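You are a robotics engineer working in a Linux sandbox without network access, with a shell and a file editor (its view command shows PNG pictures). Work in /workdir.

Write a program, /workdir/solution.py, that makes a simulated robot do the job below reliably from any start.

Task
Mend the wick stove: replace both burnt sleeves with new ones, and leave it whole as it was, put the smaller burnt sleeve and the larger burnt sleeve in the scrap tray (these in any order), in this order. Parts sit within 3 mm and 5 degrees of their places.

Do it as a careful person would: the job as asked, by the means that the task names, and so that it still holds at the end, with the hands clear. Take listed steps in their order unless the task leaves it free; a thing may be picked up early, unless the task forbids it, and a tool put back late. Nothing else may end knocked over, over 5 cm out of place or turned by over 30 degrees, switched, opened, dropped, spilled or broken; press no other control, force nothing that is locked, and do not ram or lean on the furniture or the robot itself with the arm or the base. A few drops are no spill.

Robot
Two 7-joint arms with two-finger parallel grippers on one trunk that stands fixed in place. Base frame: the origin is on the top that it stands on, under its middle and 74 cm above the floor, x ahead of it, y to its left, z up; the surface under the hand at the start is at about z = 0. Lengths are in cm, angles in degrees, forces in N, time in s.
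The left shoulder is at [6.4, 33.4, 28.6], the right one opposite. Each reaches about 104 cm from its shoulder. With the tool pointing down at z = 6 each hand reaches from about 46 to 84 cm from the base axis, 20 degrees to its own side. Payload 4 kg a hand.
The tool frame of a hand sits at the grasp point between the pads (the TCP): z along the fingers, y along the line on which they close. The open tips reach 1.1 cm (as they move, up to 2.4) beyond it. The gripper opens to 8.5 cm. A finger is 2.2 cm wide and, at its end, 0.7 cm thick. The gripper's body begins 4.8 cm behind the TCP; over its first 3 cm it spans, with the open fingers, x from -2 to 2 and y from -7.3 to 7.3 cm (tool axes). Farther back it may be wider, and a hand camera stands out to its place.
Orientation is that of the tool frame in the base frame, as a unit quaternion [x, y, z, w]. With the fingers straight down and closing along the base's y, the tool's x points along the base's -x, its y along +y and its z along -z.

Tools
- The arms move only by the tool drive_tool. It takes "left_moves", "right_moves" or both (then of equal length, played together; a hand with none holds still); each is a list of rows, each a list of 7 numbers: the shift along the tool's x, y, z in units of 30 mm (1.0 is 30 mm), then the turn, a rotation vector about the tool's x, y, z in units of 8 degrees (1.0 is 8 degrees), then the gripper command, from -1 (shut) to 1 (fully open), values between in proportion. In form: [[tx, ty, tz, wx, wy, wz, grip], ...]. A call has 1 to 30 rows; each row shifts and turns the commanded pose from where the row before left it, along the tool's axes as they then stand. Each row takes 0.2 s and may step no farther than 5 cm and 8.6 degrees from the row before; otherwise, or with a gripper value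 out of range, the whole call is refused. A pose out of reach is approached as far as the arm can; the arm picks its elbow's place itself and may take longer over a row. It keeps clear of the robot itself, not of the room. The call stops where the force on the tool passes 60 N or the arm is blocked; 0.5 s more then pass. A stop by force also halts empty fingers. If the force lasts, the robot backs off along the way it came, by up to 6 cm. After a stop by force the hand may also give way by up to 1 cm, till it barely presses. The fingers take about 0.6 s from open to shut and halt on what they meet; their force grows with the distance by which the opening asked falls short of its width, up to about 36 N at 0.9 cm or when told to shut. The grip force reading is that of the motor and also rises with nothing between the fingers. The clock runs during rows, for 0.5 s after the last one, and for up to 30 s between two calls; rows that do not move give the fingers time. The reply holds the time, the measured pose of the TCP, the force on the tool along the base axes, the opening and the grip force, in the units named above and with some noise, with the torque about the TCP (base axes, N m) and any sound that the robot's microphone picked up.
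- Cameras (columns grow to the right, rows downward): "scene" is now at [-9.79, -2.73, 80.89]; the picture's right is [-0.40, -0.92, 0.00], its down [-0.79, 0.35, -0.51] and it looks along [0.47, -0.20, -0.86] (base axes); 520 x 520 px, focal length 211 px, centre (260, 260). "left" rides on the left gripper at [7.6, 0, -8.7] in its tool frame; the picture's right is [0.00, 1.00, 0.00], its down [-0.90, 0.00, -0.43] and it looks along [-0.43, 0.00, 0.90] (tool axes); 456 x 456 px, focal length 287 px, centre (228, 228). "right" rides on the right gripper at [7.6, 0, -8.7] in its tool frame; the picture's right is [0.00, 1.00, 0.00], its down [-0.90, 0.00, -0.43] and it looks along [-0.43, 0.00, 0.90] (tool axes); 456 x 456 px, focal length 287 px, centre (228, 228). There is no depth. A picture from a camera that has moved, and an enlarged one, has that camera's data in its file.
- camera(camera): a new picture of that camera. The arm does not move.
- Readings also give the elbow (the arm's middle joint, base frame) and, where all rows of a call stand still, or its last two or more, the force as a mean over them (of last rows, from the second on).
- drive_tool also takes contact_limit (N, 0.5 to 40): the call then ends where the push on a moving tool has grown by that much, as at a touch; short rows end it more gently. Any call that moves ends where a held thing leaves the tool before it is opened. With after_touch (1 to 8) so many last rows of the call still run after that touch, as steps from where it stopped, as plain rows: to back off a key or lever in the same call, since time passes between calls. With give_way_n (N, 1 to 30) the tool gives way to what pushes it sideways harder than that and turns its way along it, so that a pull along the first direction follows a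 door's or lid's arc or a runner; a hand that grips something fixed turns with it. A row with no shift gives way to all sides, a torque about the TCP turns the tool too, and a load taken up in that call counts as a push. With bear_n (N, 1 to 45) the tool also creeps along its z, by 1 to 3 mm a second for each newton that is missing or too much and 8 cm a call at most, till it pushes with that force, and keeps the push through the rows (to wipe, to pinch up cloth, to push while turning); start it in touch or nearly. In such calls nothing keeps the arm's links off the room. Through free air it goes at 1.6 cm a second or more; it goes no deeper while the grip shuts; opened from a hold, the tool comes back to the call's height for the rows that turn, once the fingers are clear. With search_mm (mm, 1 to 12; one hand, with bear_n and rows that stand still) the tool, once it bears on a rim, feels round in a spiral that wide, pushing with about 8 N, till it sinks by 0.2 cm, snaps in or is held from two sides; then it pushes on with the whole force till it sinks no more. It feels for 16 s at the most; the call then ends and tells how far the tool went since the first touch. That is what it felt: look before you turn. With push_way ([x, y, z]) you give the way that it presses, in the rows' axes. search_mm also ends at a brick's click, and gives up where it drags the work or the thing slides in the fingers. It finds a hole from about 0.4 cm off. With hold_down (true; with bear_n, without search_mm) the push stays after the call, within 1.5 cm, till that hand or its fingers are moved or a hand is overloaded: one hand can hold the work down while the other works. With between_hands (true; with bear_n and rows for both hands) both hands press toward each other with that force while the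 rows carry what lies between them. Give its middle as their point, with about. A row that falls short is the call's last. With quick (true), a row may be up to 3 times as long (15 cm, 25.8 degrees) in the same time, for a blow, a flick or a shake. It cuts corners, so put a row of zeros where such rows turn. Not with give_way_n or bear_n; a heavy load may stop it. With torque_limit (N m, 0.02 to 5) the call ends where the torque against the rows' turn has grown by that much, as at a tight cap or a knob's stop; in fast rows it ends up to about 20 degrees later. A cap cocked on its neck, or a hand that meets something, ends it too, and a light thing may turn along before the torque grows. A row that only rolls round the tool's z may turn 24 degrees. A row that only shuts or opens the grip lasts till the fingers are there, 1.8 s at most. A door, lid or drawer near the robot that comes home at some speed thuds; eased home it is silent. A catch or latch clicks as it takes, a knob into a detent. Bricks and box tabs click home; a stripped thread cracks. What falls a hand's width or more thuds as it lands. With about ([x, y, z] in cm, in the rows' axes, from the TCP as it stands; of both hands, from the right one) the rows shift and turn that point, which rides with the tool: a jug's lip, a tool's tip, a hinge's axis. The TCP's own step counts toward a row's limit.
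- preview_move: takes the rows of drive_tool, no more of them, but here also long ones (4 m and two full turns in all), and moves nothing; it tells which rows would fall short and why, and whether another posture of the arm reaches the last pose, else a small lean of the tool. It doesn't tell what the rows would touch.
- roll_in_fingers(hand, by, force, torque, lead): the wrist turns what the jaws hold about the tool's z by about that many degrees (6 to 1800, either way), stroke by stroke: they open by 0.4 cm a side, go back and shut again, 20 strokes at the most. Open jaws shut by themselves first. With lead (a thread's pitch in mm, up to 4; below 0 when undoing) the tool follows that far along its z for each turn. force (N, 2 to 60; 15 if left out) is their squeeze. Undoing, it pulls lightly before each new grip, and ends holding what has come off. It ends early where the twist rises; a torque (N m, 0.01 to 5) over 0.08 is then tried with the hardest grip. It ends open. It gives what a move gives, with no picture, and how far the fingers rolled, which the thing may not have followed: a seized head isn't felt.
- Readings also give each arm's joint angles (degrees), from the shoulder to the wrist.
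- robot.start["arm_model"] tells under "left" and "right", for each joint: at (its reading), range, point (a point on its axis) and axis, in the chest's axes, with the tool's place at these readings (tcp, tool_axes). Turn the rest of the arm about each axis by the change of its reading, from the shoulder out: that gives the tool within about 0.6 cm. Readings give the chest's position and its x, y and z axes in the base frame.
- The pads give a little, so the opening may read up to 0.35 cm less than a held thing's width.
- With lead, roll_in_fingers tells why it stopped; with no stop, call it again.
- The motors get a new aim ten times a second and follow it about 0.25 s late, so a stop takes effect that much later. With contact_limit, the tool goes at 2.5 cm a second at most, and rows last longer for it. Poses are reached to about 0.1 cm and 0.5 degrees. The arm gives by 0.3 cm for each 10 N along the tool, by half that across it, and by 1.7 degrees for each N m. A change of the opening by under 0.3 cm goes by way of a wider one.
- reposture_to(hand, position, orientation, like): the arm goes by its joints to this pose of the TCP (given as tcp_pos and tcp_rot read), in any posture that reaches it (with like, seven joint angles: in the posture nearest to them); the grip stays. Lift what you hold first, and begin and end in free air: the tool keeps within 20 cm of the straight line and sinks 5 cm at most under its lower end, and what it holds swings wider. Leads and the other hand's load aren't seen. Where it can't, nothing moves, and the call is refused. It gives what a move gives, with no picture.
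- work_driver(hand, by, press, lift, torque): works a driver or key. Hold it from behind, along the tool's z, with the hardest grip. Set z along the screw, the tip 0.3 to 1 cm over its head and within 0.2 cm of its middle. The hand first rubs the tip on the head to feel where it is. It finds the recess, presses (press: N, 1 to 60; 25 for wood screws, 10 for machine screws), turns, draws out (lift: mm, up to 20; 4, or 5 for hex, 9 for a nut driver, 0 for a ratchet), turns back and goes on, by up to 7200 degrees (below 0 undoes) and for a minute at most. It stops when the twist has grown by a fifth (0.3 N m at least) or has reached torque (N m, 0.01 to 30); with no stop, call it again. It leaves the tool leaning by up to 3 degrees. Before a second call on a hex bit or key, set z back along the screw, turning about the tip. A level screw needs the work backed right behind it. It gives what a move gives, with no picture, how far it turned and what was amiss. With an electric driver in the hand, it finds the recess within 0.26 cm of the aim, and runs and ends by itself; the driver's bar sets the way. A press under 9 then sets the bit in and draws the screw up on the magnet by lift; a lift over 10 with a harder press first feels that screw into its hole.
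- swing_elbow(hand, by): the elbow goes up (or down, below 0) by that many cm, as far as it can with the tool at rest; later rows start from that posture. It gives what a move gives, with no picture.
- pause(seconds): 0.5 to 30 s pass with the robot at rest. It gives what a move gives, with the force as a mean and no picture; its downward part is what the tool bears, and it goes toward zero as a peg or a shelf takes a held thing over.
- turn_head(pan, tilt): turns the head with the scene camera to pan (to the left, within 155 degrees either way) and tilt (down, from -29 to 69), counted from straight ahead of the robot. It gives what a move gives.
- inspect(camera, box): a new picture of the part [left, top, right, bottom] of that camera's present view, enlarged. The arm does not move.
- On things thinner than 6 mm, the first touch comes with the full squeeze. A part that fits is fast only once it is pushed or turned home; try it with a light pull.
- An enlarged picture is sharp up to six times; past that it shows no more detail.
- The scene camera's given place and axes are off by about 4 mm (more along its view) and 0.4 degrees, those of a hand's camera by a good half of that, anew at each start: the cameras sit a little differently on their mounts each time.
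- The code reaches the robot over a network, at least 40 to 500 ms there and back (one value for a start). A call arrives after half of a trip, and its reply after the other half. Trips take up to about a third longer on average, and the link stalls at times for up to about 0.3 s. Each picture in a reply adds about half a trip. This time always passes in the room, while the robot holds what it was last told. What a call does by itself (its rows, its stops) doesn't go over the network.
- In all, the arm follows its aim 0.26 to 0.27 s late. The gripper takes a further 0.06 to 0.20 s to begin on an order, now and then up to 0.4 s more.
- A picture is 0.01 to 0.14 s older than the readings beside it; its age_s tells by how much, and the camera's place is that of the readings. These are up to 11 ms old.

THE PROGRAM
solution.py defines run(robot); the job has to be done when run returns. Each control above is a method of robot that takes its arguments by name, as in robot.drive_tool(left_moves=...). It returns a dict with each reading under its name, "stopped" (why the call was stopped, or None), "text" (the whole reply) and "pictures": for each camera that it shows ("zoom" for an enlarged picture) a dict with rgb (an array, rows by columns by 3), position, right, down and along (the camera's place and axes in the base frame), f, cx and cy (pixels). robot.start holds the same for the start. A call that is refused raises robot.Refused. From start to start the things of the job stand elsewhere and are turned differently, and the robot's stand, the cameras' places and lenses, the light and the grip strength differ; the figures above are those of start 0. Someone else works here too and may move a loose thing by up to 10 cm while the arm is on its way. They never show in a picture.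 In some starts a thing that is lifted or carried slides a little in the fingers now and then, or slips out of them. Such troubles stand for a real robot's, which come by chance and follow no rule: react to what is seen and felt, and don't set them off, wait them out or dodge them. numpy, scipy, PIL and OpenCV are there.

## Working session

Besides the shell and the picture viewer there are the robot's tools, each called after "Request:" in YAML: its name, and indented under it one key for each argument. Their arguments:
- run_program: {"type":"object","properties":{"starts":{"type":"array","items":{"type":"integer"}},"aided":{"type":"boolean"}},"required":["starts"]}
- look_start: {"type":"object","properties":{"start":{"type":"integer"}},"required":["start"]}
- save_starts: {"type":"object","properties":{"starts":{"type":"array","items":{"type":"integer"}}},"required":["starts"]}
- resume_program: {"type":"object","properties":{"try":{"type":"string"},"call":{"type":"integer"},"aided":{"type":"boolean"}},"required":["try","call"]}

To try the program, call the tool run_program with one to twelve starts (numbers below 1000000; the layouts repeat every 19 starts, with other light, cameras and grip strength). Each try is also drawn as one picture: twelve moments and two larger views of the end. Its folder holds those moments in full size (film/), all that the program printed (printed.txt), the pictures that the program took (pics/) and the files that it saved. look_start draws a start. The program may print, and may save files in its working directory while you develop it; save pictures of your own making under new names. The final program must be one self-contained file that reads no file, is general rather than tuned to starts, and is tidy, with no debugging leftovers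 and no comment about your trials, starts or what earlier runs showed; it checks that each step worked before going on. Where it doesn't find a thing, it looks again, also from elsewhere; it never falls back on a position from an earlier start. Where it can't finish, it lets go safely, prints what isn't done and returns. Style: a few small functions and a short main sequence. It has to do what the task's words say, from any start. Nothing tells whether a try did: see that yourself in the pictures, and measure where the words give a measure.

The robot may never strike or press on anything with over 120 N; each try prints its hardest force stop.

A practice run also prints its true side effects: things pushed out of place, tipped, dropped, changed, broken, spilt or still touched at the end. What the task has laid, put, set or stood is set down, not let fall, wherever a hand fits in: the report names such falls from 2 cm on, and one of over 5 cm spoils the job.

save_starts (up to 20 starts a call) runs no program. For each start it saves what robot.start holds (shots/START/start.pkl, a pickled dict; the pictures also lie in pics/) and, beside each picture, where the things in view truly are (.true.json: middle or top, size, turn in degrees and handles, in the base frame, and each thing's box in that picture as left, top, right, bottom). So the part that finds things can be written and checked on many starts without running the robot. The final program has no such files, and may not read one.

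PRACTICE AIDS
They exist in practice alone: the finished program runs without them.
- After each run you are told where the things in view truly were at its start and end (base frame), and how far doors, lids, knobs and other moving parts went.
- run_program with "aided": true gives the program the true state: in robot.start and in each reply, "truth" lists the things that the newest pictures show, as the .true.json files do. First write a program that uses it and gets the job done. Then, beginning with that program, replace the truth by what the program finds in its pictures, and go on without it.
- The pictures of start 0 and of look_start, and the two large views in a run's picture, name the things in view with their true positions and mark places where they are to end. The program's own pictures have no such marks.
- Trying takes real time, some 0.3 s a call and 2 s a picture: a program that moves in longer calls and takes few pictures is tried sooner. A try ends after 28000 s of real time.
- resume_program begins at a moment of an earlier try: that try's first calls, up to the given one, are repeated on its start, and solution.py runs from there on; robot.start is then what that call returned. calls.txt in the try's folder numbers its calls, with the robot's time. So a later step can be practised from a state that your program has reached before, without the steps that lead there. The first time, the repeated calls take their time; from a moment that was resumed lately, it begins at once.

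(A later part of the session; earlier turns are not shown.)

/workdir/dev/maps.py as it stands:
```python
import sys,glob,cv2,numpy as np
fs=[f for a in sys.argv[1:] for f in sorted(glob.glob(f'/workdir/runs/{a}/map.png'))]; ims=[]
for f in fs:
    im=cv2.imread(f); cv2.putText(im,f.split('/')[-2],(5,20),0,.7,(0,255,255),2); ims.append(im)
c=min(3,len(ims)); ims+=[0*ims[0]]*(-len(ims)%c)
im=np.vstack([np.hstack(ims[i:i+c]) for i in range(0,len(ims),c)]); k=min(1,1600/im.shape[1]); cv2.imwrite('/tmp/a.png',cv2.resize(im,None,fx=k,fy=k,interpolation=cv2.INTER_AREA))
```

Request:
run_program:
  starts: [11,12,37]
  aided: true

```text
start 11: the program ran to its end; ended at 490 s after 238 calls; force stops 0; side effects: none; picture: runs/011_start11/film.png
truly, at the start (base frame, cm): new sleeve middle [60.2, -49.1, 3.4], turned 26.0 degrees; new sleeve middle [36.9, -50.6, 4.2], turned 178.0 degrees; flame spreader middle [12.0, -10.6, 17.6], turned -45.0 degrees; pan support middle [12.7, -9.9, 20.6], turned -45.0 degrees; burnt sleeve middle [12.0, -10.6, 12.7], turned -45.0 degrees; burnt sleeve middle [12.0, -10.6, 11.9], turned -45.0 degrees; stove scrap top [28.0, -28.4, 0.4], turned 127.0 degrees; leaflet middle [51.9, -8.4, 13.3], turned -31.0 degrees; scrap tray middle [28.0, -28.4, 1.3], turned 127.0 degrees
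truly, at the end (base frame, cm): new sleeve middle [12.0, -10.7, 11.9], turned 162.0 degrees; new sleeve middle [12.1, -10.6, 12.7], turned -137.0 degrees; flame spreader middle [12.1, -10.6, 17.6], turned -14.0 degrees; pan support middle [12.8, -9.9, 20.6], turned -45.0 degrees; burnt sleeve middle [26.1, -23.5, 4.6], turned -81.0 degrees; burnt sleeve middle [49.0, -33.9, 3.4], turned -44.0 degrees; stove scrap top [28.0, -28.4, 0.4], turned 127.0 degrees; wick stove body middle [11.9, -10.7, 10.4], turned -45.0 degrees; scrap tray middle [28.0, -28.4, 1.3], turned 127.0 degrees
mishap #217 there is no room for the hand with the larger burnt sleeve
mishap #219 there is no room for the hand with the larger burnt sleeve
mishap #235 there is no room for the hand with the scrap tray
Cannot go on: there is no room for the hand with the scrap tray
Not done: scrap the larger burnt sleeve

start 12: the program ran to its end; ended at 519 s after 247 calls; force stops 0; side effects: none; picture: runs/011_start12/film.png
truly, at the start (base frame, cm): new sleeve middle [38.8, -25.3, 3.4], turned 55.0 degrees; new sleeve middle [52.0, -33.3, 4.2], turned -71.0 degrees; flame spreader middle [12.0, -10.6, 17.6], turned -45.0 degrees; pan support middle [12.7, -9.9, 20.6], turned -45.0 degrees; burnt sleeve middle [12.0, -10.6, 11.9], turned -45.0 degrees; stove scrap top [30.1, -41.3, 0.4], turned 54.0 degrees; scrap tray middle [30.1, -41.3, 1.3], turned 54.0 degrees
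truly, at the end (base frame, cm): new sleeve middle [12.0, -10.7, 11.9], turned 27.0 degrees; new sleeve middle [12.0, -10.6, 12.7], turned -55.0 degrees; flame spreader middle [12.0, -10.6, 17.6], turned -59.0 degrees; pan support middle [12.7, -10.0, 20.6], turned -45.0 degrees; burnt sleeve middle [27.1, -45.3, 4.6], turned 172.0 degrees; burnt sleeve middle [50.0, -48.2, 3.4], turned -164.0 degrees; stove scrap top [30.1, -41.3, 0.4], turned 54.0 degrees; wick stove body middle [11.9, -10.7, 10.4], turned -45.0 degrees
slid #71 larger burnt sleeve <-0.60 0.01 -0.22|-0.3 -8.2 -0.2>
slid #74 larger burnt sleeve <0.55 0.02 0.17|-0.5 8.4 0.5>
mishap #150 the fingers missed the flame spreader
moved #154 flame spreader 9.4
mishap #223 there is no room for the hand with the larger burnt sleeve
mishap #225 there is no room for the hand with the larger burnt sleeve
mishap #244 there is no room for the hand with the scrap tray
Cannot go on: there is no room for the hand with the scrap tray
Not done: scrap the larger burnt sleeve

start 37: the program ran to its end; ended at 480 s after 220 calls; force stops 0; side effects: none; picture: runs/011_start37/film.png
truly, at the start (base frame, cm): new sleeve middle [10.0, 2.3, 3.4], turned -135.0 degrees; new sleeve middle [17.1, -3.8, 4.2], turned -17.0 degrees; flame spreader middle [38.9, 37.5, 17.6], turned -135.0 degrees; pan support middle [39.6, 36.8, 20.6], turned -135.0 degrees; burnt sleeve middle [38.9, 37.5, 12.7], turned -135.0 degrees; burnt sleeve middle [38.9, 37.5, 11.9], turned -135.0 degrees; stove scrap top [24.3, 16.1, 0.4], turned -159.0 degrees; leaflet middle [41.0, -2.7, 13.3], turned -138.0 degrees; scrap tray middle [24.3, 16.1, 1.3], turned -159.0 degrees; wick stove body middle [38.7, 37.6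, 10.4], turned -135.0 degrees
truly, at the end (base frame, cm): new sleeve middle [38.8, 37.5, 11.9], turned -156.0 degrees; new sleeve middle [38.9, 37.5, 12.7], turned 59.0 degrees; flame spreader middle [39.0, 37.5, 17.6], turned -136.0 degrees; pan support middle [62.1, 36.9, 1.0], turned -133.0 degrees; burnt sleeve middle [62.8, 53.7, 4.2], turned -133.0 degrees; burnt sleeve middle [68.2, 19.1, 3.4], turned -134.0 degrees; stove scrap top [24.3, 16.1, 0.4], turned -159.0 degrees; wick stove body middle [38.8, 37.6, 10.4], turned -135.0 degrees
slid #66 larger burnt sleeve <0.25 -0.04 0.18|0.7 -2.2 1.1>
slid #69 larger burnt sleeve <-0.23 -0.10 -0.17|-1.2 2.4 -1.0>
slid #92 smaller burnt sleeve <0.12 0.04 -2.97|-0.4 4.5 0.6>
slid #95 smaller burnt sleeve <-0.37 0.06 -1.00|0.9 21.6 -0.5>
moved #105 smaller burnt sleeve 2.8
slid #144 larger new sleeve <-0.06 -0.06 -0.59|0.2 0.6 0.2>
mishap #190 the arm was stopped on its way
mishap #204 there is no room for the hand with the scrap tray
mishap #217 there is no room for the hand with the scrap tray
Cannot go on: there is no room for the hand with the scrap tray
Not done: fit in the pan support
Not done: scrap the smaller burnt sleeve
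Not done: scrap the larger burnt sleeve
```

```bash
cd /workdir; python3 dev/maps.py '011*'; grep cpu runs/011*/log.txt
```

```text
runs/011_start11/log.txt:cpu 81.669309573
runs/011_start12/log.txt:cpu 80.023256966
runs/011_start37/log.txt:cpu 101.60249816999999
```

View /tmp/a.png

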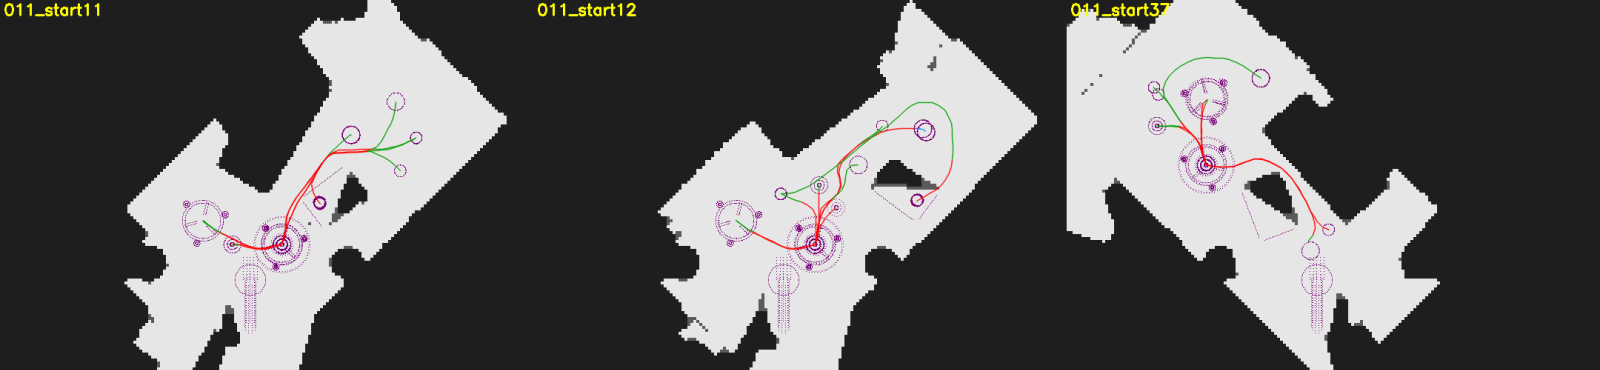

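```bash
cd /workdir; wc -l dev/*.py; cat dev/p1.py
```

```text
   56 dev/base.py
   19 dev/e1.py
   36 dev/e2.py
   21 dev/e3.py
   13 dev/ed.py
   87 dev/hooks.py
    6 dev/maps.py
   65 dev/meas.py
    9 dev/mont.py
   14 dev/ortho.py
  367 dev/p1.py
  173 dev/p2.py
  671 dev/p3.py
   17 dev/replay.py
   35 dev/rp.py
   19 dev/solids.py
   29 dev/t1.py
   19 dev/t2.py
   15 dev/t3.py
   13 dev/u.py
 1684 total
"""Mend the wick stove: take it apart, fit the new sleeves, rebuild it, scrap the burnt ones.

Things are found by matching their outlines to the edges in the pictures.
Lengths are in cm, angles in degrees; a pose is a 4 x 4 matrix in the base frame.
"""
from dataclasses import dataclass, replace
from itertools import dropwhile, product

import cv2
import numpy as np
from numpy.linalg import inv, norm
from scipy import ndimage
from scipy.spatial.distance import cdist
from scipy.spatial.transform import Rotation

UP = np.array([0.0, 0.0, 1.0])


class Mishap(Exception):
    """A step did not work."""


# ---------------------------------------------------------------- poses

def pose(x=0.0, y=0.0, z=0.0, yaw=0.0, pitch=0.0, roll=0.0):
    out = np.eye(4)
    out[:3, :3] = Rotation.from_euler("ZYX", [yaw, pitch, roll], degrees=True).as_matrix()
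    out[:3, 3] = x, y, z
    return out


def moved(frame, by):
    out = frame.copy()
    out[:3, 3] += by
    return out


def carry(frame, points):
    """Points given in a frame (or in each of a stack of frames), in the base frame."""
    return np.asarray(points) @ np.swapaxes(frame[..., :3, :3], -1, -2) + frame[..., None, :3, 3]


def heading(vector):
    return np.degrees(np.arctan2(vector[1], vector[0]))


def wrap(angle, period=360.0):
    return (angle + period / 2) % period - period / 2


def tilt(frame):
    return np.degrees(np.arccos(np.clip(frame[2, 2], -1, 1)))


def apart(first, second):
    return norm((first - second)[:3, 3])


def spokes(angles):
    angles = np.radians(angles)
    return np.stack([np.cos(angles), np.sin(angles), 0 * angles], -1)


# ---------------------------------------------------------------- shapes

def edges(point, tangent, face_a, face_b, smooth=0.0):
    """Edge samples: place, direction, the normals of both faces, and whether only a contour."""
    return np.stack(np.broadcast_arrays(point, tangent, face_a, face_b, smooth), -2).reshape(-1, 5, 3)


def rim(radius, z, up=1, out=1, at=0.0):
    """A round edge between a flat face (up or down) and a wall (facing out or in)."""
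    angles = np.linspace(0, 360, int(12 + 12 * radius), endpoint=False)
    return edges(at + radius * spokes(angles) + z * UP, spokes(angles + 90), up * UP, out * spokes(angles))


def bulk(radius, z, at=0.0):
    """A ring that takes up room but shows no edge."""
    return rim(radius, z, 0, 0, at)


def flank(radius, low, high, at=0.0, spacing=0.45):
    angles = np.arange(0.0, 360, 10)[:, None]
    points = at + radius * spokes(angles) + np.arange(low + 0.2, high, spacing)[:, None] * UP
    return edges(points, UP, spokes(angles - 5), spokes(angles + 5), 1.0)


def ridges(angle, start, end, half_width, z, up=1, out=1):
    """The two long edges of a level bar."""
    along, across = spokes(angle), np.array([[1], [-1]]) * spokes(angle + 90)
    points = np.arange(start, end, 0.5)[:, None, None] * along + half_width * across + z * UP
    return edges(points, along, up * UP, out * across)


@dataclass(eq=False)
class Shape:
    """A kind of thing; its origin is the middle of its foot."""
    edges: np.ndarray
    radius: float
    height: float
    period: float = 0.0        # turn after which it looks the same, 0 if round
    seat: float = 0.0          # height of its foot in the whole stove
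    grip: tuple = (0.0, 0.0)   # where the TCP goes: out from the axis, up from the foot
    width: float = 0.0         # what the fingers close on
    falls: tuple = ()          # tilts near which it may lie after a fall
    least: float = 0.45        # agreement with a picture from which on it counts as seen

    @property
    def sure(self):
        """The agreement from which on no better match is looked for."""
        return 1.45 * self.least


def sleeve(radius, height):
    lines = [rim(radius, height), rim(radius - 0.12, height, out=0), flank(radius, 0, height),
             rim(radius, 0, up=-1), rim(radius - 0.12, 0, up=-1, out=0)]
    return Shape(np.vstack(lines), radius, height, seat=8.5, grip=(0, height - 2.0), width=2 * radius,
                 falls=(2, 20, 45, 70, 90))


def pan_support():
    lines = []
    for z, up in ((0.8, 1), (0.0, -1)):
        lines += [rim(6.9, z, up), rim(6.0, z, up, out=-1)] + [rim(1.05, z, up, at=post) for post in POSTS]
    lines += [rim(0.48, 0.8, out=0, at=post) for post in POSTS]
    for angle in (0, 120, 240):
        lines += [ridges(angle, 2.2, 6.6, 0.4, 1.95), ridges(angle, 2.2, 5.8, 0.4, 0.85, up=-1)]
    return Shape(np.vstack(lines), 8.9, 2.0, period=120, seat=19.6, grip=(3.1, 2.7), width=0.8,
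                 falls=(2, 14, 28, 42, 180), least=0.36)


def flame_spreader():
    lines = [rim(2.9, 0.95), rim(2.9, 0.7, up=-1), rim(1.7, 0, -1, 0), rim(0.6, 2.7), flank(0.7, 1.4, 2.6)]
    return Shape(np.vstack(lines), 2.9, 2.7, seat=16.2, grip=(0, 4.0), width=1.4, falls=(2, 25, 50, 145))


def stove_body():
    lines = [rim(9.1, 2.6), rim(3.72, 9.05), rim(3.27, 9.05, out=-1), bulk(6.5, 8.5), bulk(9.5, 8.5)]
    for post in POSTS:
        lines += [flank(0.6, 5, 19.6, at=post, spacing=0.9), rim(0.6, 19.6, at=post), bulk(0.3, 20.8, post)]
    return Shape(np.vstack(lines), 9.6, 21.6, period=120, grip=(0, 22), least=0.25)


def scrap_tray():
    lines = [ridges(0, -8, 8.1, 6.5, 2.6), ridges(90, -5, 5.1, 9.5, 2.6)]
    return Shape(np.vstack(lines), 11.0, 2.6, period=180, grip=(0, 11), least=0.58)


POSTS = 7.8 * spokes(np.array([60.0, 180.0, 300.0]))
SMALL, LARGE = sleeve(2.0, 8.4), sleeve(3.0, 6.8)
SUPPORT, SPREADER, BODY, TRAY = pan_support(), flame_spreader(), stove_body(), scrap_tray()


# ---------------------------------------------------------------- pictures

COLOURS = {"steel": ((-0.3, -0.3), (0.12, 0.3)), "rust": ((0.035, -0.1), (2.0, 1.5)),
           "brass": ((-0.1, 0.04), (0.8, 3.5)), "red": ((0.35, -0.2), (2.0, 0.5)), "any": ((-9, -9), (9, 9))}


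class View:
    """A picture with its camera's pose, its edges, and the part that the robot does not hide."""

    def __init__(self, picture, solids, mount=np.eye(4)):
        given = np.eye(4)
        given[:3] = np.column_stack([picture[key] for key in ("right", "down", "along", "position")])
        self.frame = given @ mount
        self.f, self.centre = picture["f"], np.array([picture["cx"], picture["cy"]]) - 0.5
        self.rgb = picture["rgb"].astype(np.float32)
        # Red over green and green over blue, as logarithms, without the colour cast.
        self.tints = -np.diff(np.log(cv2.GaussianBlur(self.rgb, (0, 0), 1.2) + 6))
        greys = self.tints[(abs(self.tints).max(2) < 0.25) & (self.rgb[..., 1] > 80)]
        self.tints -= np.median(greys, 0) if len(greys) else 0
        tone = cv2.GaussianBlur(np.sqrt(self.rgb + 8), (0, 0), 0.9)
        gx, gy = cv2.Scharr(tone, -1, 1, 0) / 32, cv2.Scharr(tone, -1, 0, 1) / 32
        # Edge direction (as a doubled angle) and edge energy.
        self.tensor = np.dstack([(gx * gx - gy * gy).sum(2), (2 * gx * gy).sum(2), (gx * gx + gy * gy).sum(2)])
        self.grain = 6 * np.median(self.tensor[..., 2]) + 0.004
        self.slant = self.tensor[..., :2] / (self.tensor[..., 2:] + self.grain)
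        self.open = np.zeros(self.rgb.shape[:2], np.uint8)
        self.open[2:-2, 2:-2] = 1
        for solid in solids:
            self.open[self.cover(solid)] = 0

    def project(self, points):
        local = (points - self.frame[:3, 3]) @ self.frame[:3, :3]
        return local[..., :2] / np.maximum(local[..., 2:], 0.5) * self.f + self.centre

    def level(self, pixels, height):
        """The points at a height that some pixels show."""
        rays = np.c_[(pixels - self.centre) / self.f, np.ones(len(pixels))] @ self.frame[:3, :3].T
        return self.frame[:3, 3] + rays * (height - self.frame[2, 3]) / np.minimum(rays[:, 2:], -0.01)

    def cover(self, points):
        """The pixels inside the hull of some points."""
        mask = np.zeros_like(self.open)
        points = points[(points - self.frame[:3, 3]) @ self.frame[:3, 2] > 0.5]
        if len(points):
            cv2.fillConvexPoly(mask, cv2.convexHull(np.rint(self.project(points)).astype(np.int32)), 1)
        return mask > 0

    def outline(self, shape, place):
        """The shape's edge samples that face the camera, as two ends of short strokes."""
        point, tangent, face_a, face_b, smooth = shape.edges.transpose(1, 0, 2)
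        sight = (inv(place) @ self.frame)[:3, 3] - point
        a, b = (sight * face_a).sum(1) > 0, (sight * face_b).sum(1) > 0
        shown = np.where(smooth[:, 0] > 0, a ^ b, a | b)
        return point[shown], (point + 0.02 * tangent)[shown]

    def strokes(self, outline, places):
        """Pixels and unit normals of an outline."""
        start, end = (self.project(carry(places, points)) for points in outline)
        way = (end - start) / (norm(end - start, axis=-1, keepdims=True) + 1e-9)
        return start, way[..., ::-1] * [1, -1]

    def agreement(self, shape, places):
        """How well the picture's edges follow the shape (0 to 1), for each of some similar poses."""
        pixels, normals = self.strokes(self.outline(shape, places[len(places) // 2]), places)
        seen = sample(self.open, pixels, cv2.INTER_NEAREST)
        along = np.maximum((sample(self.slant, pixels) * doubled(normals)).sum(-1), 0)
        return (along ** 2 * seen).sum(-1) / np.maximum(seen.sum(-1), 0.6 * seen.shape[-1])

    def nearest_edges(self, outline, place, reach):
        """For each outline sample: the edge found within reach pixels, its normal and its weight."""
        pixels, normals = self.strokes(outline, place)
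        steps = np.arange(-reach, reach + 0.1, 0.2)
        probes = pixels[:, None] + steps[:, None] * normals[:, None]
        tensor = sample(self.tensor, probes, cv2.INTER_CUBIC)
        power = np.maximum((tensor[..., :2] * doubled(normals)[:, None]).sum(-1), 0)
        peaks = (power == ndimage.maximum_filter1d(power, 9, mode="nearest")) & (power > 0.6 * tensor[..., 2])
        peaks[:, [0, -1]] = False
        power = power * peaks * sample(self.open, probes, cv2.INTER_NEAREST)
        trust = power / (power + 2 * self.grain)
        best = np.arange(len(pixels)), np.argmax(trust * power ** 0.12 * np.exp(-(steps / reach) ** 2), 1)
        return probes[best], normals, trust[best]

    def tint(self, shape, place):
        """The tint of the warmer part of what lies inside the outline."""
        inside = self.cover(carry(place, self.outline(shape, place)[0])) & (self.open > 0)
        return np.percentile(self.tints[inside], 75, axis=0) if inside.any() else np.full(2, np.nan)


def looks(tints, colour):
    low, high = COLOURS[colour]
    return ((low < tints) & (tints < high)).all(-1)


def sample(image, pixels, method=cv2.INTER_LINEAR):
    return cv2.remap(image, np.clip(pixels, -9, 9999).astype(np.float32), None, method)


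def doubled(normals):
    x, y = normals[..., 0], normals[..., 1]
    return np.stack([x * x - y * y, 2 * x * y], -1)


def fit(views, shape, model, spread):
    """The numbers x that lay the shape on each view's edges; model(x) gives its pose for each view."""
    spread = np.asarray(spread, float)
    x = np.zeros(len(spread))
    for reach in (7, 5, 3.5, 2.5, 2):
        outlines = [view.outline(shape, place) for view, place in zip(views, model(x * spread))]
        found = [view.nearest_edges(outline, place, reach)
                 for view, outline, place in zip(views, outlines, model(x * spread))]
        targets, normals, trust = (np.concatenate(column) for column in zip(*found))

        def misses(y):
            pixels = [view.project(carry(place, outline[0]))
                      for view, outline, place in zip(views, outlines, model(y * spread))]
            return ((np.vstack(pixels) - targets) * normals).sum(1)

        miss, step = misses(x), 0 * x
        slope = np.column_stack([(misses(x + 1e-3 * unit) - miss) / 1e-3 for unit in np.eye(len(x))])
        for _ in range(6):
            weighted = slope.T * trust / (1 + ((miss + slope @ step) / (0.3 * reach)) ** 2)
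            step = -np.linalg.solve(weighted @ slope + np.eye(len(x)), weighted @ miss + x)
        x = x + step
    return x * spread


def refine(views, shape, place, loose=False):
    """The agreement in the two best of some views, and the pose fitted to them: along the table, or every way."""
    middle = pose(*carry(place, [shape.height / 2 * UP])[0])
    spread = [1, 1, 0.5, 5, 4, 4] if loose else [1, 1, 0, 5 * bool(shape.period)]

    def model(x):
        return [middle @ pose(*x) @ inv(middle) @ place] * len(views)

    fitted = model(fit(views, shape, model, spread))[0]
    return np.mean(sorted(view.agreement(shape, fitted[None])[0] for view in views)[-2:]), fitted


def scan(view, shape, colour, place, region):
    """In each tile of the picture, the likeliest pose of a shape that is shifted about a region of the table."""
    middle = carry(place, [shape.height / 2 * UP])[0]
    corners = np.array(list(product(np.arange(0, len(view.rgb), 22.5), repeat=2)))
    pixels = corners[:, None] + list(product(np.arange(0, 22.5, 2.5), repeat=2))
    spots = view.level(pixels.reshape(-1, 2), middle[2]).reshape(len(corners), -1, 3)
    coloured = cv2.dilate(cv2.erode(view.open * looks(view.tints, colour), None), np.ones((25, 25)))
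    for shifts, wanted in zip(spots - middle, within(region, spots) & (sample(coloured, pixels) > 0)):
        if wanted.any():
            places = np.repeat(place[None], wanted.sum(), 0)
            places[:, :3, 3] += shifts[wanted]
            scores = view.agreement(shape, places)
            yield scores.max(), places[scores.argmax()]


# ---------------------------------------------------------------- the table

CORNER = np.array([-60, -110])
CELLS = np.dstack([*(np.indices((170, 220)) + CORNER[:, None, None]), np.zeros((170, 220))])
STEPS = [step for step in product(range(-2, 3), repeat=2) if np.gcd(*step) < 2]


def distance_to(mask):
    return ndimage.distance_transform_edt(~mask)


def distance_from(point):
    return norm(CELLS[..., :2] - point[:2], axis=-1)


def within(region, points):
    return sample(region.astype(np.uint8), points[..., 1::-1] - CORNER[::-1], cv2.INTER_NEAREST) > 0


def footprint(points):
    mask = np.zeros(CELLS.shape[:2], np.uint8)
    cv2.fillConvexPoly(mask, cv2.convexHull(np.rint(points[:, 1::-1] - CORNER[::-1]).astype(np.int32)), 1)
    return mask > 0


def way_costs(point, toll):
    """For each cell, the least sum of tolls on a way to a point."""
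    cost = np.where(distance_from(point) < 0.8, 0, 1e6)
    for _ in range(90):
        cost = np.min([np.roll(cost, step, (0, 1)) + norm(step) * toll for step in STEPS], 0)
    return cost


def route(start, end, toll):
    """Points along the cheapest way between two points."""
    cost, cells = way_costs(end, toll), [np.rint(start[:2] - CORNER).astype(int)]
    while 0 < cost[tuple(cells[-1])] < 1e6:
        cells.append(min(cells[-1] + STEPS, key=lambda cell: (cost[tuple(cell)] - cost[tuple(cells[-1])])
                         / max(norm(cell - cells[-1]), 1)))
    points = np.array([start[:2], *(cells + CORNER)[1:-1], end[:2]])
    for _ in range(4):
        points[1:-1] = (points[:-2] + 2 * points[1:-1] + points[2:]) / 4
    return points


def bare_table(view, likely):
    """The cells that a view shows as bare table: even, and one in colour with the likely cells."""
    pixels = view.project(CELLS)
    tone = np.log(cv2.GaussianBlur(view.rgb, (0, 0), 1.2) + 15)
    rough = cv2.morphologyEx(tone, cv2.MORPH_GRADIENT, np.ones((3, 3))).max(2) > 0.075
    blots, _ = ndimage.label(rough)
    rough &= np.bincount(blots.ravel())[blots] > 40
    even = sample(cv2.erode(view.open * ~rough, np.ones((3, 3))), pixels, cv2.INTER_NEAREST) > 0
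    tint = sample(cv2.GaussianBlur(-np.diff(tone), (0, 0), 1.5), pixels)
    grey = even & (abs(tint).max(2) < 0.25)
    if (grey & likely).sum() < 30:
        return np.zeros_like(even)
    bare = grey & (norm(tint - np.median(tint[grey & likely], 0), axis=2) < 0.07)
    pieces, count = ndimage.label(distance_to(~bare) > 1.5)
    support = np.bincount(pieces[likely], minlength=count + 1)
    return bare & ndimage.binary_dilation((pieces > 0) & (support[pieces] >= 15), iterations=2)
```

```bash
cd /workdir; cat dev/p2.py; cat dev/hooks.py; cat dev/build.sh dev/f.sh dev/ed.py
```

```text
# ---------------------------------------------------------------- the robot

FLIP = np.diag([1.0, -1.0, -1.0, 1.0])   # tool down, with its camera on the side of +x
WRIST = np.array([0, 0, -31.0, 1])
FULL_OPEN = 8.5
LINE_OF_SIGHT = (4.5, 0, -1.5, 1.5)      # a ball between the hand's camera and what it grips
BRACKET = np.array(list(product(np.linspace(0, 7.6, 9), np.linspace(-2.3, 2.3, 5), [11.0])))
MAST = np.vstack([bulk(2, 11 + 60 * share, at=-16 * share * spokes(0))[::4, 0] for share in np.linspace(0, 1, 20)])
TRUNK = np.vstack([bulk(5.2, 11)[:, 0], BRACKET, MAST])


def tool_pose(reading, side):
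    out = pose(*reading[side + "_tcp_pos"])
    out[:3, :3] = Rotation.from_quat(reading[side + "_tcp_rot"]).as_matrix()
    return out


def upright(tool):
    return pose(*tool[:3, 3], heading(tool[:, 1]) + 90) @ FLIP


def finger_reach(gap):
    """How far the finger tips stand out beyond the TCP."""
    return np.sqrt(5.7 ** 2 - (gap / 2 - 0.6) ** 2) - 3.3


def gripper_solids(gap):
    """Corner points of the fingers, their links and the palm, in the tool frame."""
    tip, pad = finger_reach(gap), gap / 2
    profiles = [(1.15, [(pad, tip), (pad + 0.9, tip), (pad + 1.6, tip - 2.5), (pad + 1.6, tip - 5), (pad, tip - 5)]),
                (1.7, [(pad + 0.3, tip - 4.4), (pad + 2.0, tip - 4.4), (7.2, -7.5), (0.8, -7.5)]),
                (3.0, [(0, -6.0), (3.5, -6.0), (3.5, -7), (0, -7)])]
    return [np.array([(x, side * y, z) for x in (-half, half) for y, z in corners])
            for half, corners in profiles for side in (1, -1)]


def hand_balls(gap):
    """Balls (x, y, z, radius in the tool frame) that fill the fingers, cameras and wrist."""
    paired = [(0, gap / 2 + 0.3, finger_reach(gap) - 1.1, 1.1), (0, gap / 2 + 0.9, -2.5, 1.4),
              (0, 5.3, -6.8, 2.1), (5.5, 3, -16, 2.5)]
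    single = [(7.6, 0, -10, 2.5), (0, 0, -11, 4), (0, 0, -17, 4.7), (0, 0, -24, 5), (0, 0, -31, 6)]
    return np.array(single + [(x, side * y, z, r) for x, y, z, r in paired for side in (1, -1)])


def rows_between(start, end, step, opening):
    """Rows for drive_tool along a straight line."""
    change = inv(start) @ end
    turn = Rotation.from_matrix(change[:3, :3]).as_rotvec(degrees=True)
    count = int(max(norm(change[:3, 3]) / step, norm(turn) / 8)) + 1
    shifts = Rotation.from_rotvec(-np.outer(range(count), turn) / count, degrees=True).apply(change[:3, 3])
    return [[*map(float, np.r_[shift / 3, turn / 8] / count), 2 * opening / FULL_OPEN - 1] for shift in shifts]


class Hand:
    """One arm with its gripper and camera."""

    def __init__(self, robot, side):
        self.robot, self.side, self.reading = robot, side, robot.start
        models = robot.start["arm_model"]
        self.shoulders = {name: np.add(models[name]["point"][1], robot.start["chest position"])
                          for name in ("left", "right")}
        self.shoulder = self.shoulders[side]
        self.roll_sign = -np.sign(np.dot(models[side]["axis"][6], self.pose[:3, 2]))
        self.opening, self.mount, self.aim = FULL_OPEN, np.eye(4), self.pose

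    @property
    def pose(self):
        return tool_pose(self.reading, self.side)

    @property
    def gap(self):
        return self.reading[self.side + "_finger_gap"]

    @property
    def joints(self):
        return self.reading[self.side + "_joint angles"]

    def drive(self, rows, **limits):
        """Play rows; False if they were cut short."""
        for first in range(0, len(rows), 30):
            self.reading = self.robot.drive_tool(**{self.side + "_moves": rows[first:first + 30]}, **limits)
            if self.reading["stopped"] or "out of reach" in self.reading["text"]:
                self.aim = self.pose
                return False
        return True

    def move(self, *goals, step=3.2, **limits):
        """Go through some poses, making up for half of what the last move missed."""
        path, self.aim = [(self.pose + self.aim) / 2, *goals, goals[-1]], goals[-1]
        return self.drive([row for leg in zip(path, path[1:]) for row in rows_between(*leg, step, self.opening)],
                          **limits)

    def feel(self, goal):
        """Go slowly, and stop at a touch that is felt twice."""
        return any(self.move(goal, step=0.5, contact_limit=3.5) for _ in range(2))

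    def settle(self, goal):
        """Take out what is left of a move's error."""
        for _ in range(3):
            if norm((self.pose - goal)[:3] @ [0, 0, 4, 1]) < 0.12 or not self.move(goal, step=1.0):
                break

    def grip(self, opening):
        self.opening = float(opening)
        self.drive(rows_between(self.aim, self.aim, 1, self.opening) * 2)

    def untwist(self):
        """Raise the elbow if it has sagged to one side, and unwind the shoulder."""
        if abs(self.joints[4]) > 10 and tilt(self.pose @ FLIP) < 3:
            self.reading = self.robot.swing_elbow(hand=self.side, by=20)
            self.aim = self.pose
        if abs(self.joints[2]) > 100 and self.opening:
            self.move(self.leaned(moved(self.pose, max(36 - self.pose[2, 3], 0) * UP)))
            elbow, wrist, roll = self.joints[3], abs(self.joints[5]), self.joints[6]
            like = [float(self.roll_sign * self.bearing(self.pose)), 180 - elbow - wrist, 0, elbow, 0, wrist, roll]
            self.reading = self.robot.reposture_to(hand=self.side, position=self.reading[self.side + "_tcp_pos"],
                                                   orientation=self.reading[self.side + "_tcp_rot"], like=like)
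            self.aim = self.pose

    def stow(self):
        """Raise the hand out of the other arm's way."""
        plane = pose(*self.shoulder, self.bearing(self.pose))
        turn = heading(self.pose[:, 0]) - self.bearing(self.pose)
        self.move(*(plane @ pose(29, 0, 53, pitch=-pitch) @ pose(*WRIST[:3], turn) @ FLIP for pitch in (0, 55, 110)),
                  contact_limit=15)

    def bearing(self, place):
        return heading(place[:3, 3] - self.shoulder)

    def roll_to(self, goal):
        """The turn about the vertical that leads to goal, and about where the last joint then stands."""
        joint = self.roll_sign * self.joints[6]
        joint -= wrap(self.bearing(goal) - self.bearing(self.pose))
        end = wrap(joint + heading(goal[:, 1]) - heading(self.pose[:, 1]))
        return end - joint, end

    def overreach(self, goal):
        """By how much the wrist would be too far from the shoulder (or, below 0, too near)."""
        span = norm((goal @ WRIST)[:3] - self.shoulder)
        return span - np.clip(span, 25.3, 71.0)

    def leaned(self, goal):
        """The pose, leaned about the TCP just enough to be in reach."""
        pivot = pose(*goal[:3, 3], self.bearing(goal))
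        for _ in range(20):
            goal = pivot @ pose(pitch=-1.5 * np.sign(self.overreach(goal))) @ inv(pivot) @ goal
        return goal

    def arm_solids(self, camera):
        """Rough hulls of the robot's own parts, as far as they can hide things from that camera."""
        yield BRACKET
        ball = np.array([way / norm(way) for way in product((-1.0, 0.0, 1.0), repeat=3) if any(way)])
        for side, shoulder in self.shoulders.items():
            tool = tool_pose(self.reading, side)
            joints = [(*shoulder[:2], 2, 5.5), (*shoulder, 9), (*self.reading[side + "_elbow"], 9)]
            if side == camera:
                yield from (carry(tool, solid) for solid in gripper_solids(self.gap))
            else:
                joints += [(*(tool @ WRIST)[:3], 7), (*carry(tool, [-4 * UP])[0], 8.5)]
            for link in zip(joints, joints[1:]):
                yield np.vstack([spot[:3] + spot[3] * ball for spot in np.linspace(*link, 8)])

    def picture(self, camera=None):
        camera = camera or self.side
        return self.robot.camera(camera=camera)["pictures"][camera], list(self.arm_solids(camera))

    def look(self):
        return View(*self.picture(), self.mount)

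    def overview(self):
        return View(*self.picture("scene"))


# ======== development hooks
import pickle as _pk, time as _tm, traceback as _tb
_LOG=open('log.txt','w'); _REC=[]; _S={'n':0,'truth':None,'depth':0}
def _log(*a): _LOG.write(' '*_S['depth']+' '.join(map(str,a))+'\n'); _LOG.flush()
def _P(p):
    if isinstance(p,np.ndarray) and p.shape==(4,4): return '<%.2f %.2f %.2f|%.1f %.1f %.1f>'%(*p[:3,3],*Rotation.from_matrix(p[:3,:3]).as_euler('ZYX',degrees=True))
    if isinstance(p,Thing): return p.name
    if isinstance(p,float): return '%.2f'%p
    if isinstance(p,(list,tuple)): return '['+' '.join(_P(q) for q in p[:2])+']'
    if isinstance(p,(Bench,View,Hand,Shape)) or hasattr(p,'drive_tool'): return ''
    return getattr(p,'__name__',None) or str(p)[:60]
class _Rob:
    def __init__(s,r): s._r=r; s.start=r.start; s.Refused=r.Refused; _REC.append(('start',{},s._strip(r.start)))
    def _strip(s,o):
        o=dict(o); o['pictures']={c:{**p,'rgb':cv2.imencode('.png',p['rgb'])[1]} for c,p in o.get('pictures',{}).items()}; return o
    def __getattr__(s,n):
        def f(**k):
            o=getattr(s._r,n)(**k); _REC.append((n,k,s._strip(o))); _S['n']+=1
            if o.get('pictures') and o.get('truth'): _S['truth']=o['truth']+(_S['truth'] or [])[:60]
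            h='left' if 'left_moves' in k or k.get('hand')=='left' else 'right'
            if 'clock' in o:
                ex=[x[:170] for x in o['text'].split('\n') if not x.startswith(('left_','right_','clock','chest','head','stops so')) and 'joints allow' not in x]
                _log('#%d'%_S['n'],n[:5],'t',o['clock'],_P(tool_pose(o,h)@FLIP),'F',*np.round(o[h+'_force']).astype(int),'gap',o[h+'_finger_gap'],'J',*np.round(o[h+'_joint angles']).astype(int),k.get('contact_limit',''),*['TOUCH' if 'as much as was asked' in x else '!! '+x for x in ex])
            else: _log('#%d'%_S['n'],n,k.get('camera',o['text'][:200]))
            return o
        return f
def _trace(holder,name,after=None):
    g=globals(); f=g.get(name) if holder is None else getattr(holder,name,None)
    if f is None: return
    def w(*a,**k):
        quiet=name in('sightings','recognise','take_step','spot','check_hold')
        if not quiet: _log('>',name,*map(_P,a))
        _S['depth']+=1
        try: o=f(*a,**k)
        except Mishap as e:
            if not hasattr(e,'seen'): e.seen=1; _log('MISHAP',e); print('mishap #%d'%_S['n'],e)
            raise
        finally: _S['depth']-=1
        if (o is not None or after) and not (name=='sightings' and (not o or _tb.extract_stack()[-2].name in('nearby','recognise'))): _log('<',name,_P(o),after(o,*a) if after else '')
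        return o
    w.__name__=name; w.__doc__=f.__doc__
    if holder is None: g[name]=w
    else: setattr(holder,name,w)
def _err(th,pl):
    T=[t for t in _S['truth'] or [] if 'centre' in t and t['name'] in th.name and ('sleeve' not in th.name or abs(min(t['size'])-th.shape.width)<.3)]
    if not T: return ''
    return 'err %s tilt %s'%(np.round(carry(pl,[th.shape.height/2*UP])[0]-T[0]['centre'],2),T[0]['tilt'])
for _n in 'survey calibrate search pick lower set_aside fit_in scrap draw_back take_stock take_step let_go travel'.split(): _trace(None,_n)
_trace(None,'spot',lambda o,b,t,*a:_P(t.place)+' %.2f '%_S['view'].agreement(t.shape,t.place[None])[0]+_err(t,t.place)+str((o or 0)>1.2 and print('moved #%d'%_S['n'],t.name,round(o,1)) or ''))
_lk=Hand.look
def _look(s): _S['view']=_lk(s); return _S['view']
Hand.look=_look
_ch=check_hold
def check_hold(b,*a):
    h=b.hold; o=_ch(b,*a); d=FLIP@b.hold@inv(FLIP@h)
    if norm((b.hold-h)[:3,3])>.35 or tilt(d)>5: print('slid #%d'%_S['n'],b.held.name,_P(d))
    return o
_trace(None,'recognise',lambda o,b,t,*a:t.name+' '+(_err(t,o[1]) if o[0] else ''))
_trace(None,'sightings',lambda o,v,t,*a:t.name+(' tint %s %s'%(v.tint(t.shape,o[0][1]).round(2),_err(t,o[0][1])) if o else ''))
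_trace(None,'check_hold',lambda o,b,*a:b.held.name+' '+_P(FLIP@b.hold)+' %.2f '%_S['view'].agreement(b.held.shape,(b.hand.pose@b.hold)[None])[0]+_err(b.held,b.hand.pose@b.hold))
_trace(None,'put_together',lambda o,b,*a:'mount '+_P(b.hand.mount) if b.hand else '')
_PATHS=[]; _PUT=[]
_gl=glide; _mv=Hand.move
def _move(s,*g,**k):
    b=_S.get('bench')
    if b and b.held and len(g)>2: _PATHS.append(np.array([(p@b.hold)[:3,3] for p in g])); _PUT.append(carry(g[-1]@b.hold,b.held.shape.edges[:,0])); _PUT.append(b.held.points)
    return _mv(s,*g,**k)
Hand.move=_move
_bi=Bench.__init__
def _init(s): _bi(s); _S['bench']=s
Bench.__init__=_init
def _map():
    b=_S['bench']; K=4; im=np.full(b.table.shape+(3,),90,'u1'); im[b.table]=230; im[b.unexplained(~b.table)]=30; im[b.unexplained(b.clutter)]=(150,220,250)
    im=cv2.resize(im,None,fx=K,fy=K,interpolation=0); px=lambda p:tuple(int(v) for v in (p[1::-1]-CORNER[::-1]+.5)*K)
    for pts in _PUT+[TRUNK]+[t.points for t in b.standing()]:
        for p in pts: cv2.circle(im,px(p),0,(120,0,120))
    for w in _PATHS:
        for p,q in zip(w,w[1:]): cv2.line(im,px(p),px(q),(0,160,0) if p[2]<4 else (255,120,0) if p[2]<8 else (0,0,255),1,cv2.LINE_AA)
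    cv2.imwrite('map.png',im[::-1,::-1][60:560,100:-60])
_run=run
def run(robot):
    t=_tm.process_time()
    try: _run(_Rob(robot))
    except Exception: _log(_tb.format_exc()); print(_tb.format_exc()[-600:])
    finally: _log('cpu',_tm.process_time()-t); _pk.dump(_REC,open('rec.pkl','wb')); _map()
cd /workdir; cat dev/p1.py dev/p2.py dev/p3.py > solution.py; [ "$1" = final ] || cat dev/hooks.py >> solution.py; python3 -m py_compile solution.py; rm -rf __pycache__
f () 
{ 
    awk -v a="#$2 " -v b="#$3 " 'index($0,a){p=1} p{print} index($0,b){exit}' runs/$1/log.txt | sed 's/^ *//; s/drive //; s/the commanded pose is now the measured one//' | grep -v camera | cut -c1-${4:-330}
}
"""edit helpers: replace a top-level function / method / text"""
import re
def sub(f,old,new):
    p=f'/workdir/dev/{f}.py'; s=open(p).read(); assert s.count(old)==1,(s.count(old),old); open(p,'w').write(s.replace(old,new))
def fn(f,name,new):
    p=f'/workdir/dev/{f}.py'; L=open(p).read().split('\n')
    i=[k for k,l in enumerate(L) if re.match(r'\s*def %s\('%name,l)]; assert len(i)==1,(name,i); i=i[0]
    ind=len(L[i])-len(L[i].lstrip()); j=i+1
    while j<len(L) and (not L[j].strip() or len(L[j])-len(L[j].lstrip())>ind): j+=1
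    if new.strip():
        while not L[j-1].strip(): j-=1
    L[i:j]=new.strip('\n').split('\n') if new.strip() else []
    open(p,'w').write('\n'.join(L))
```

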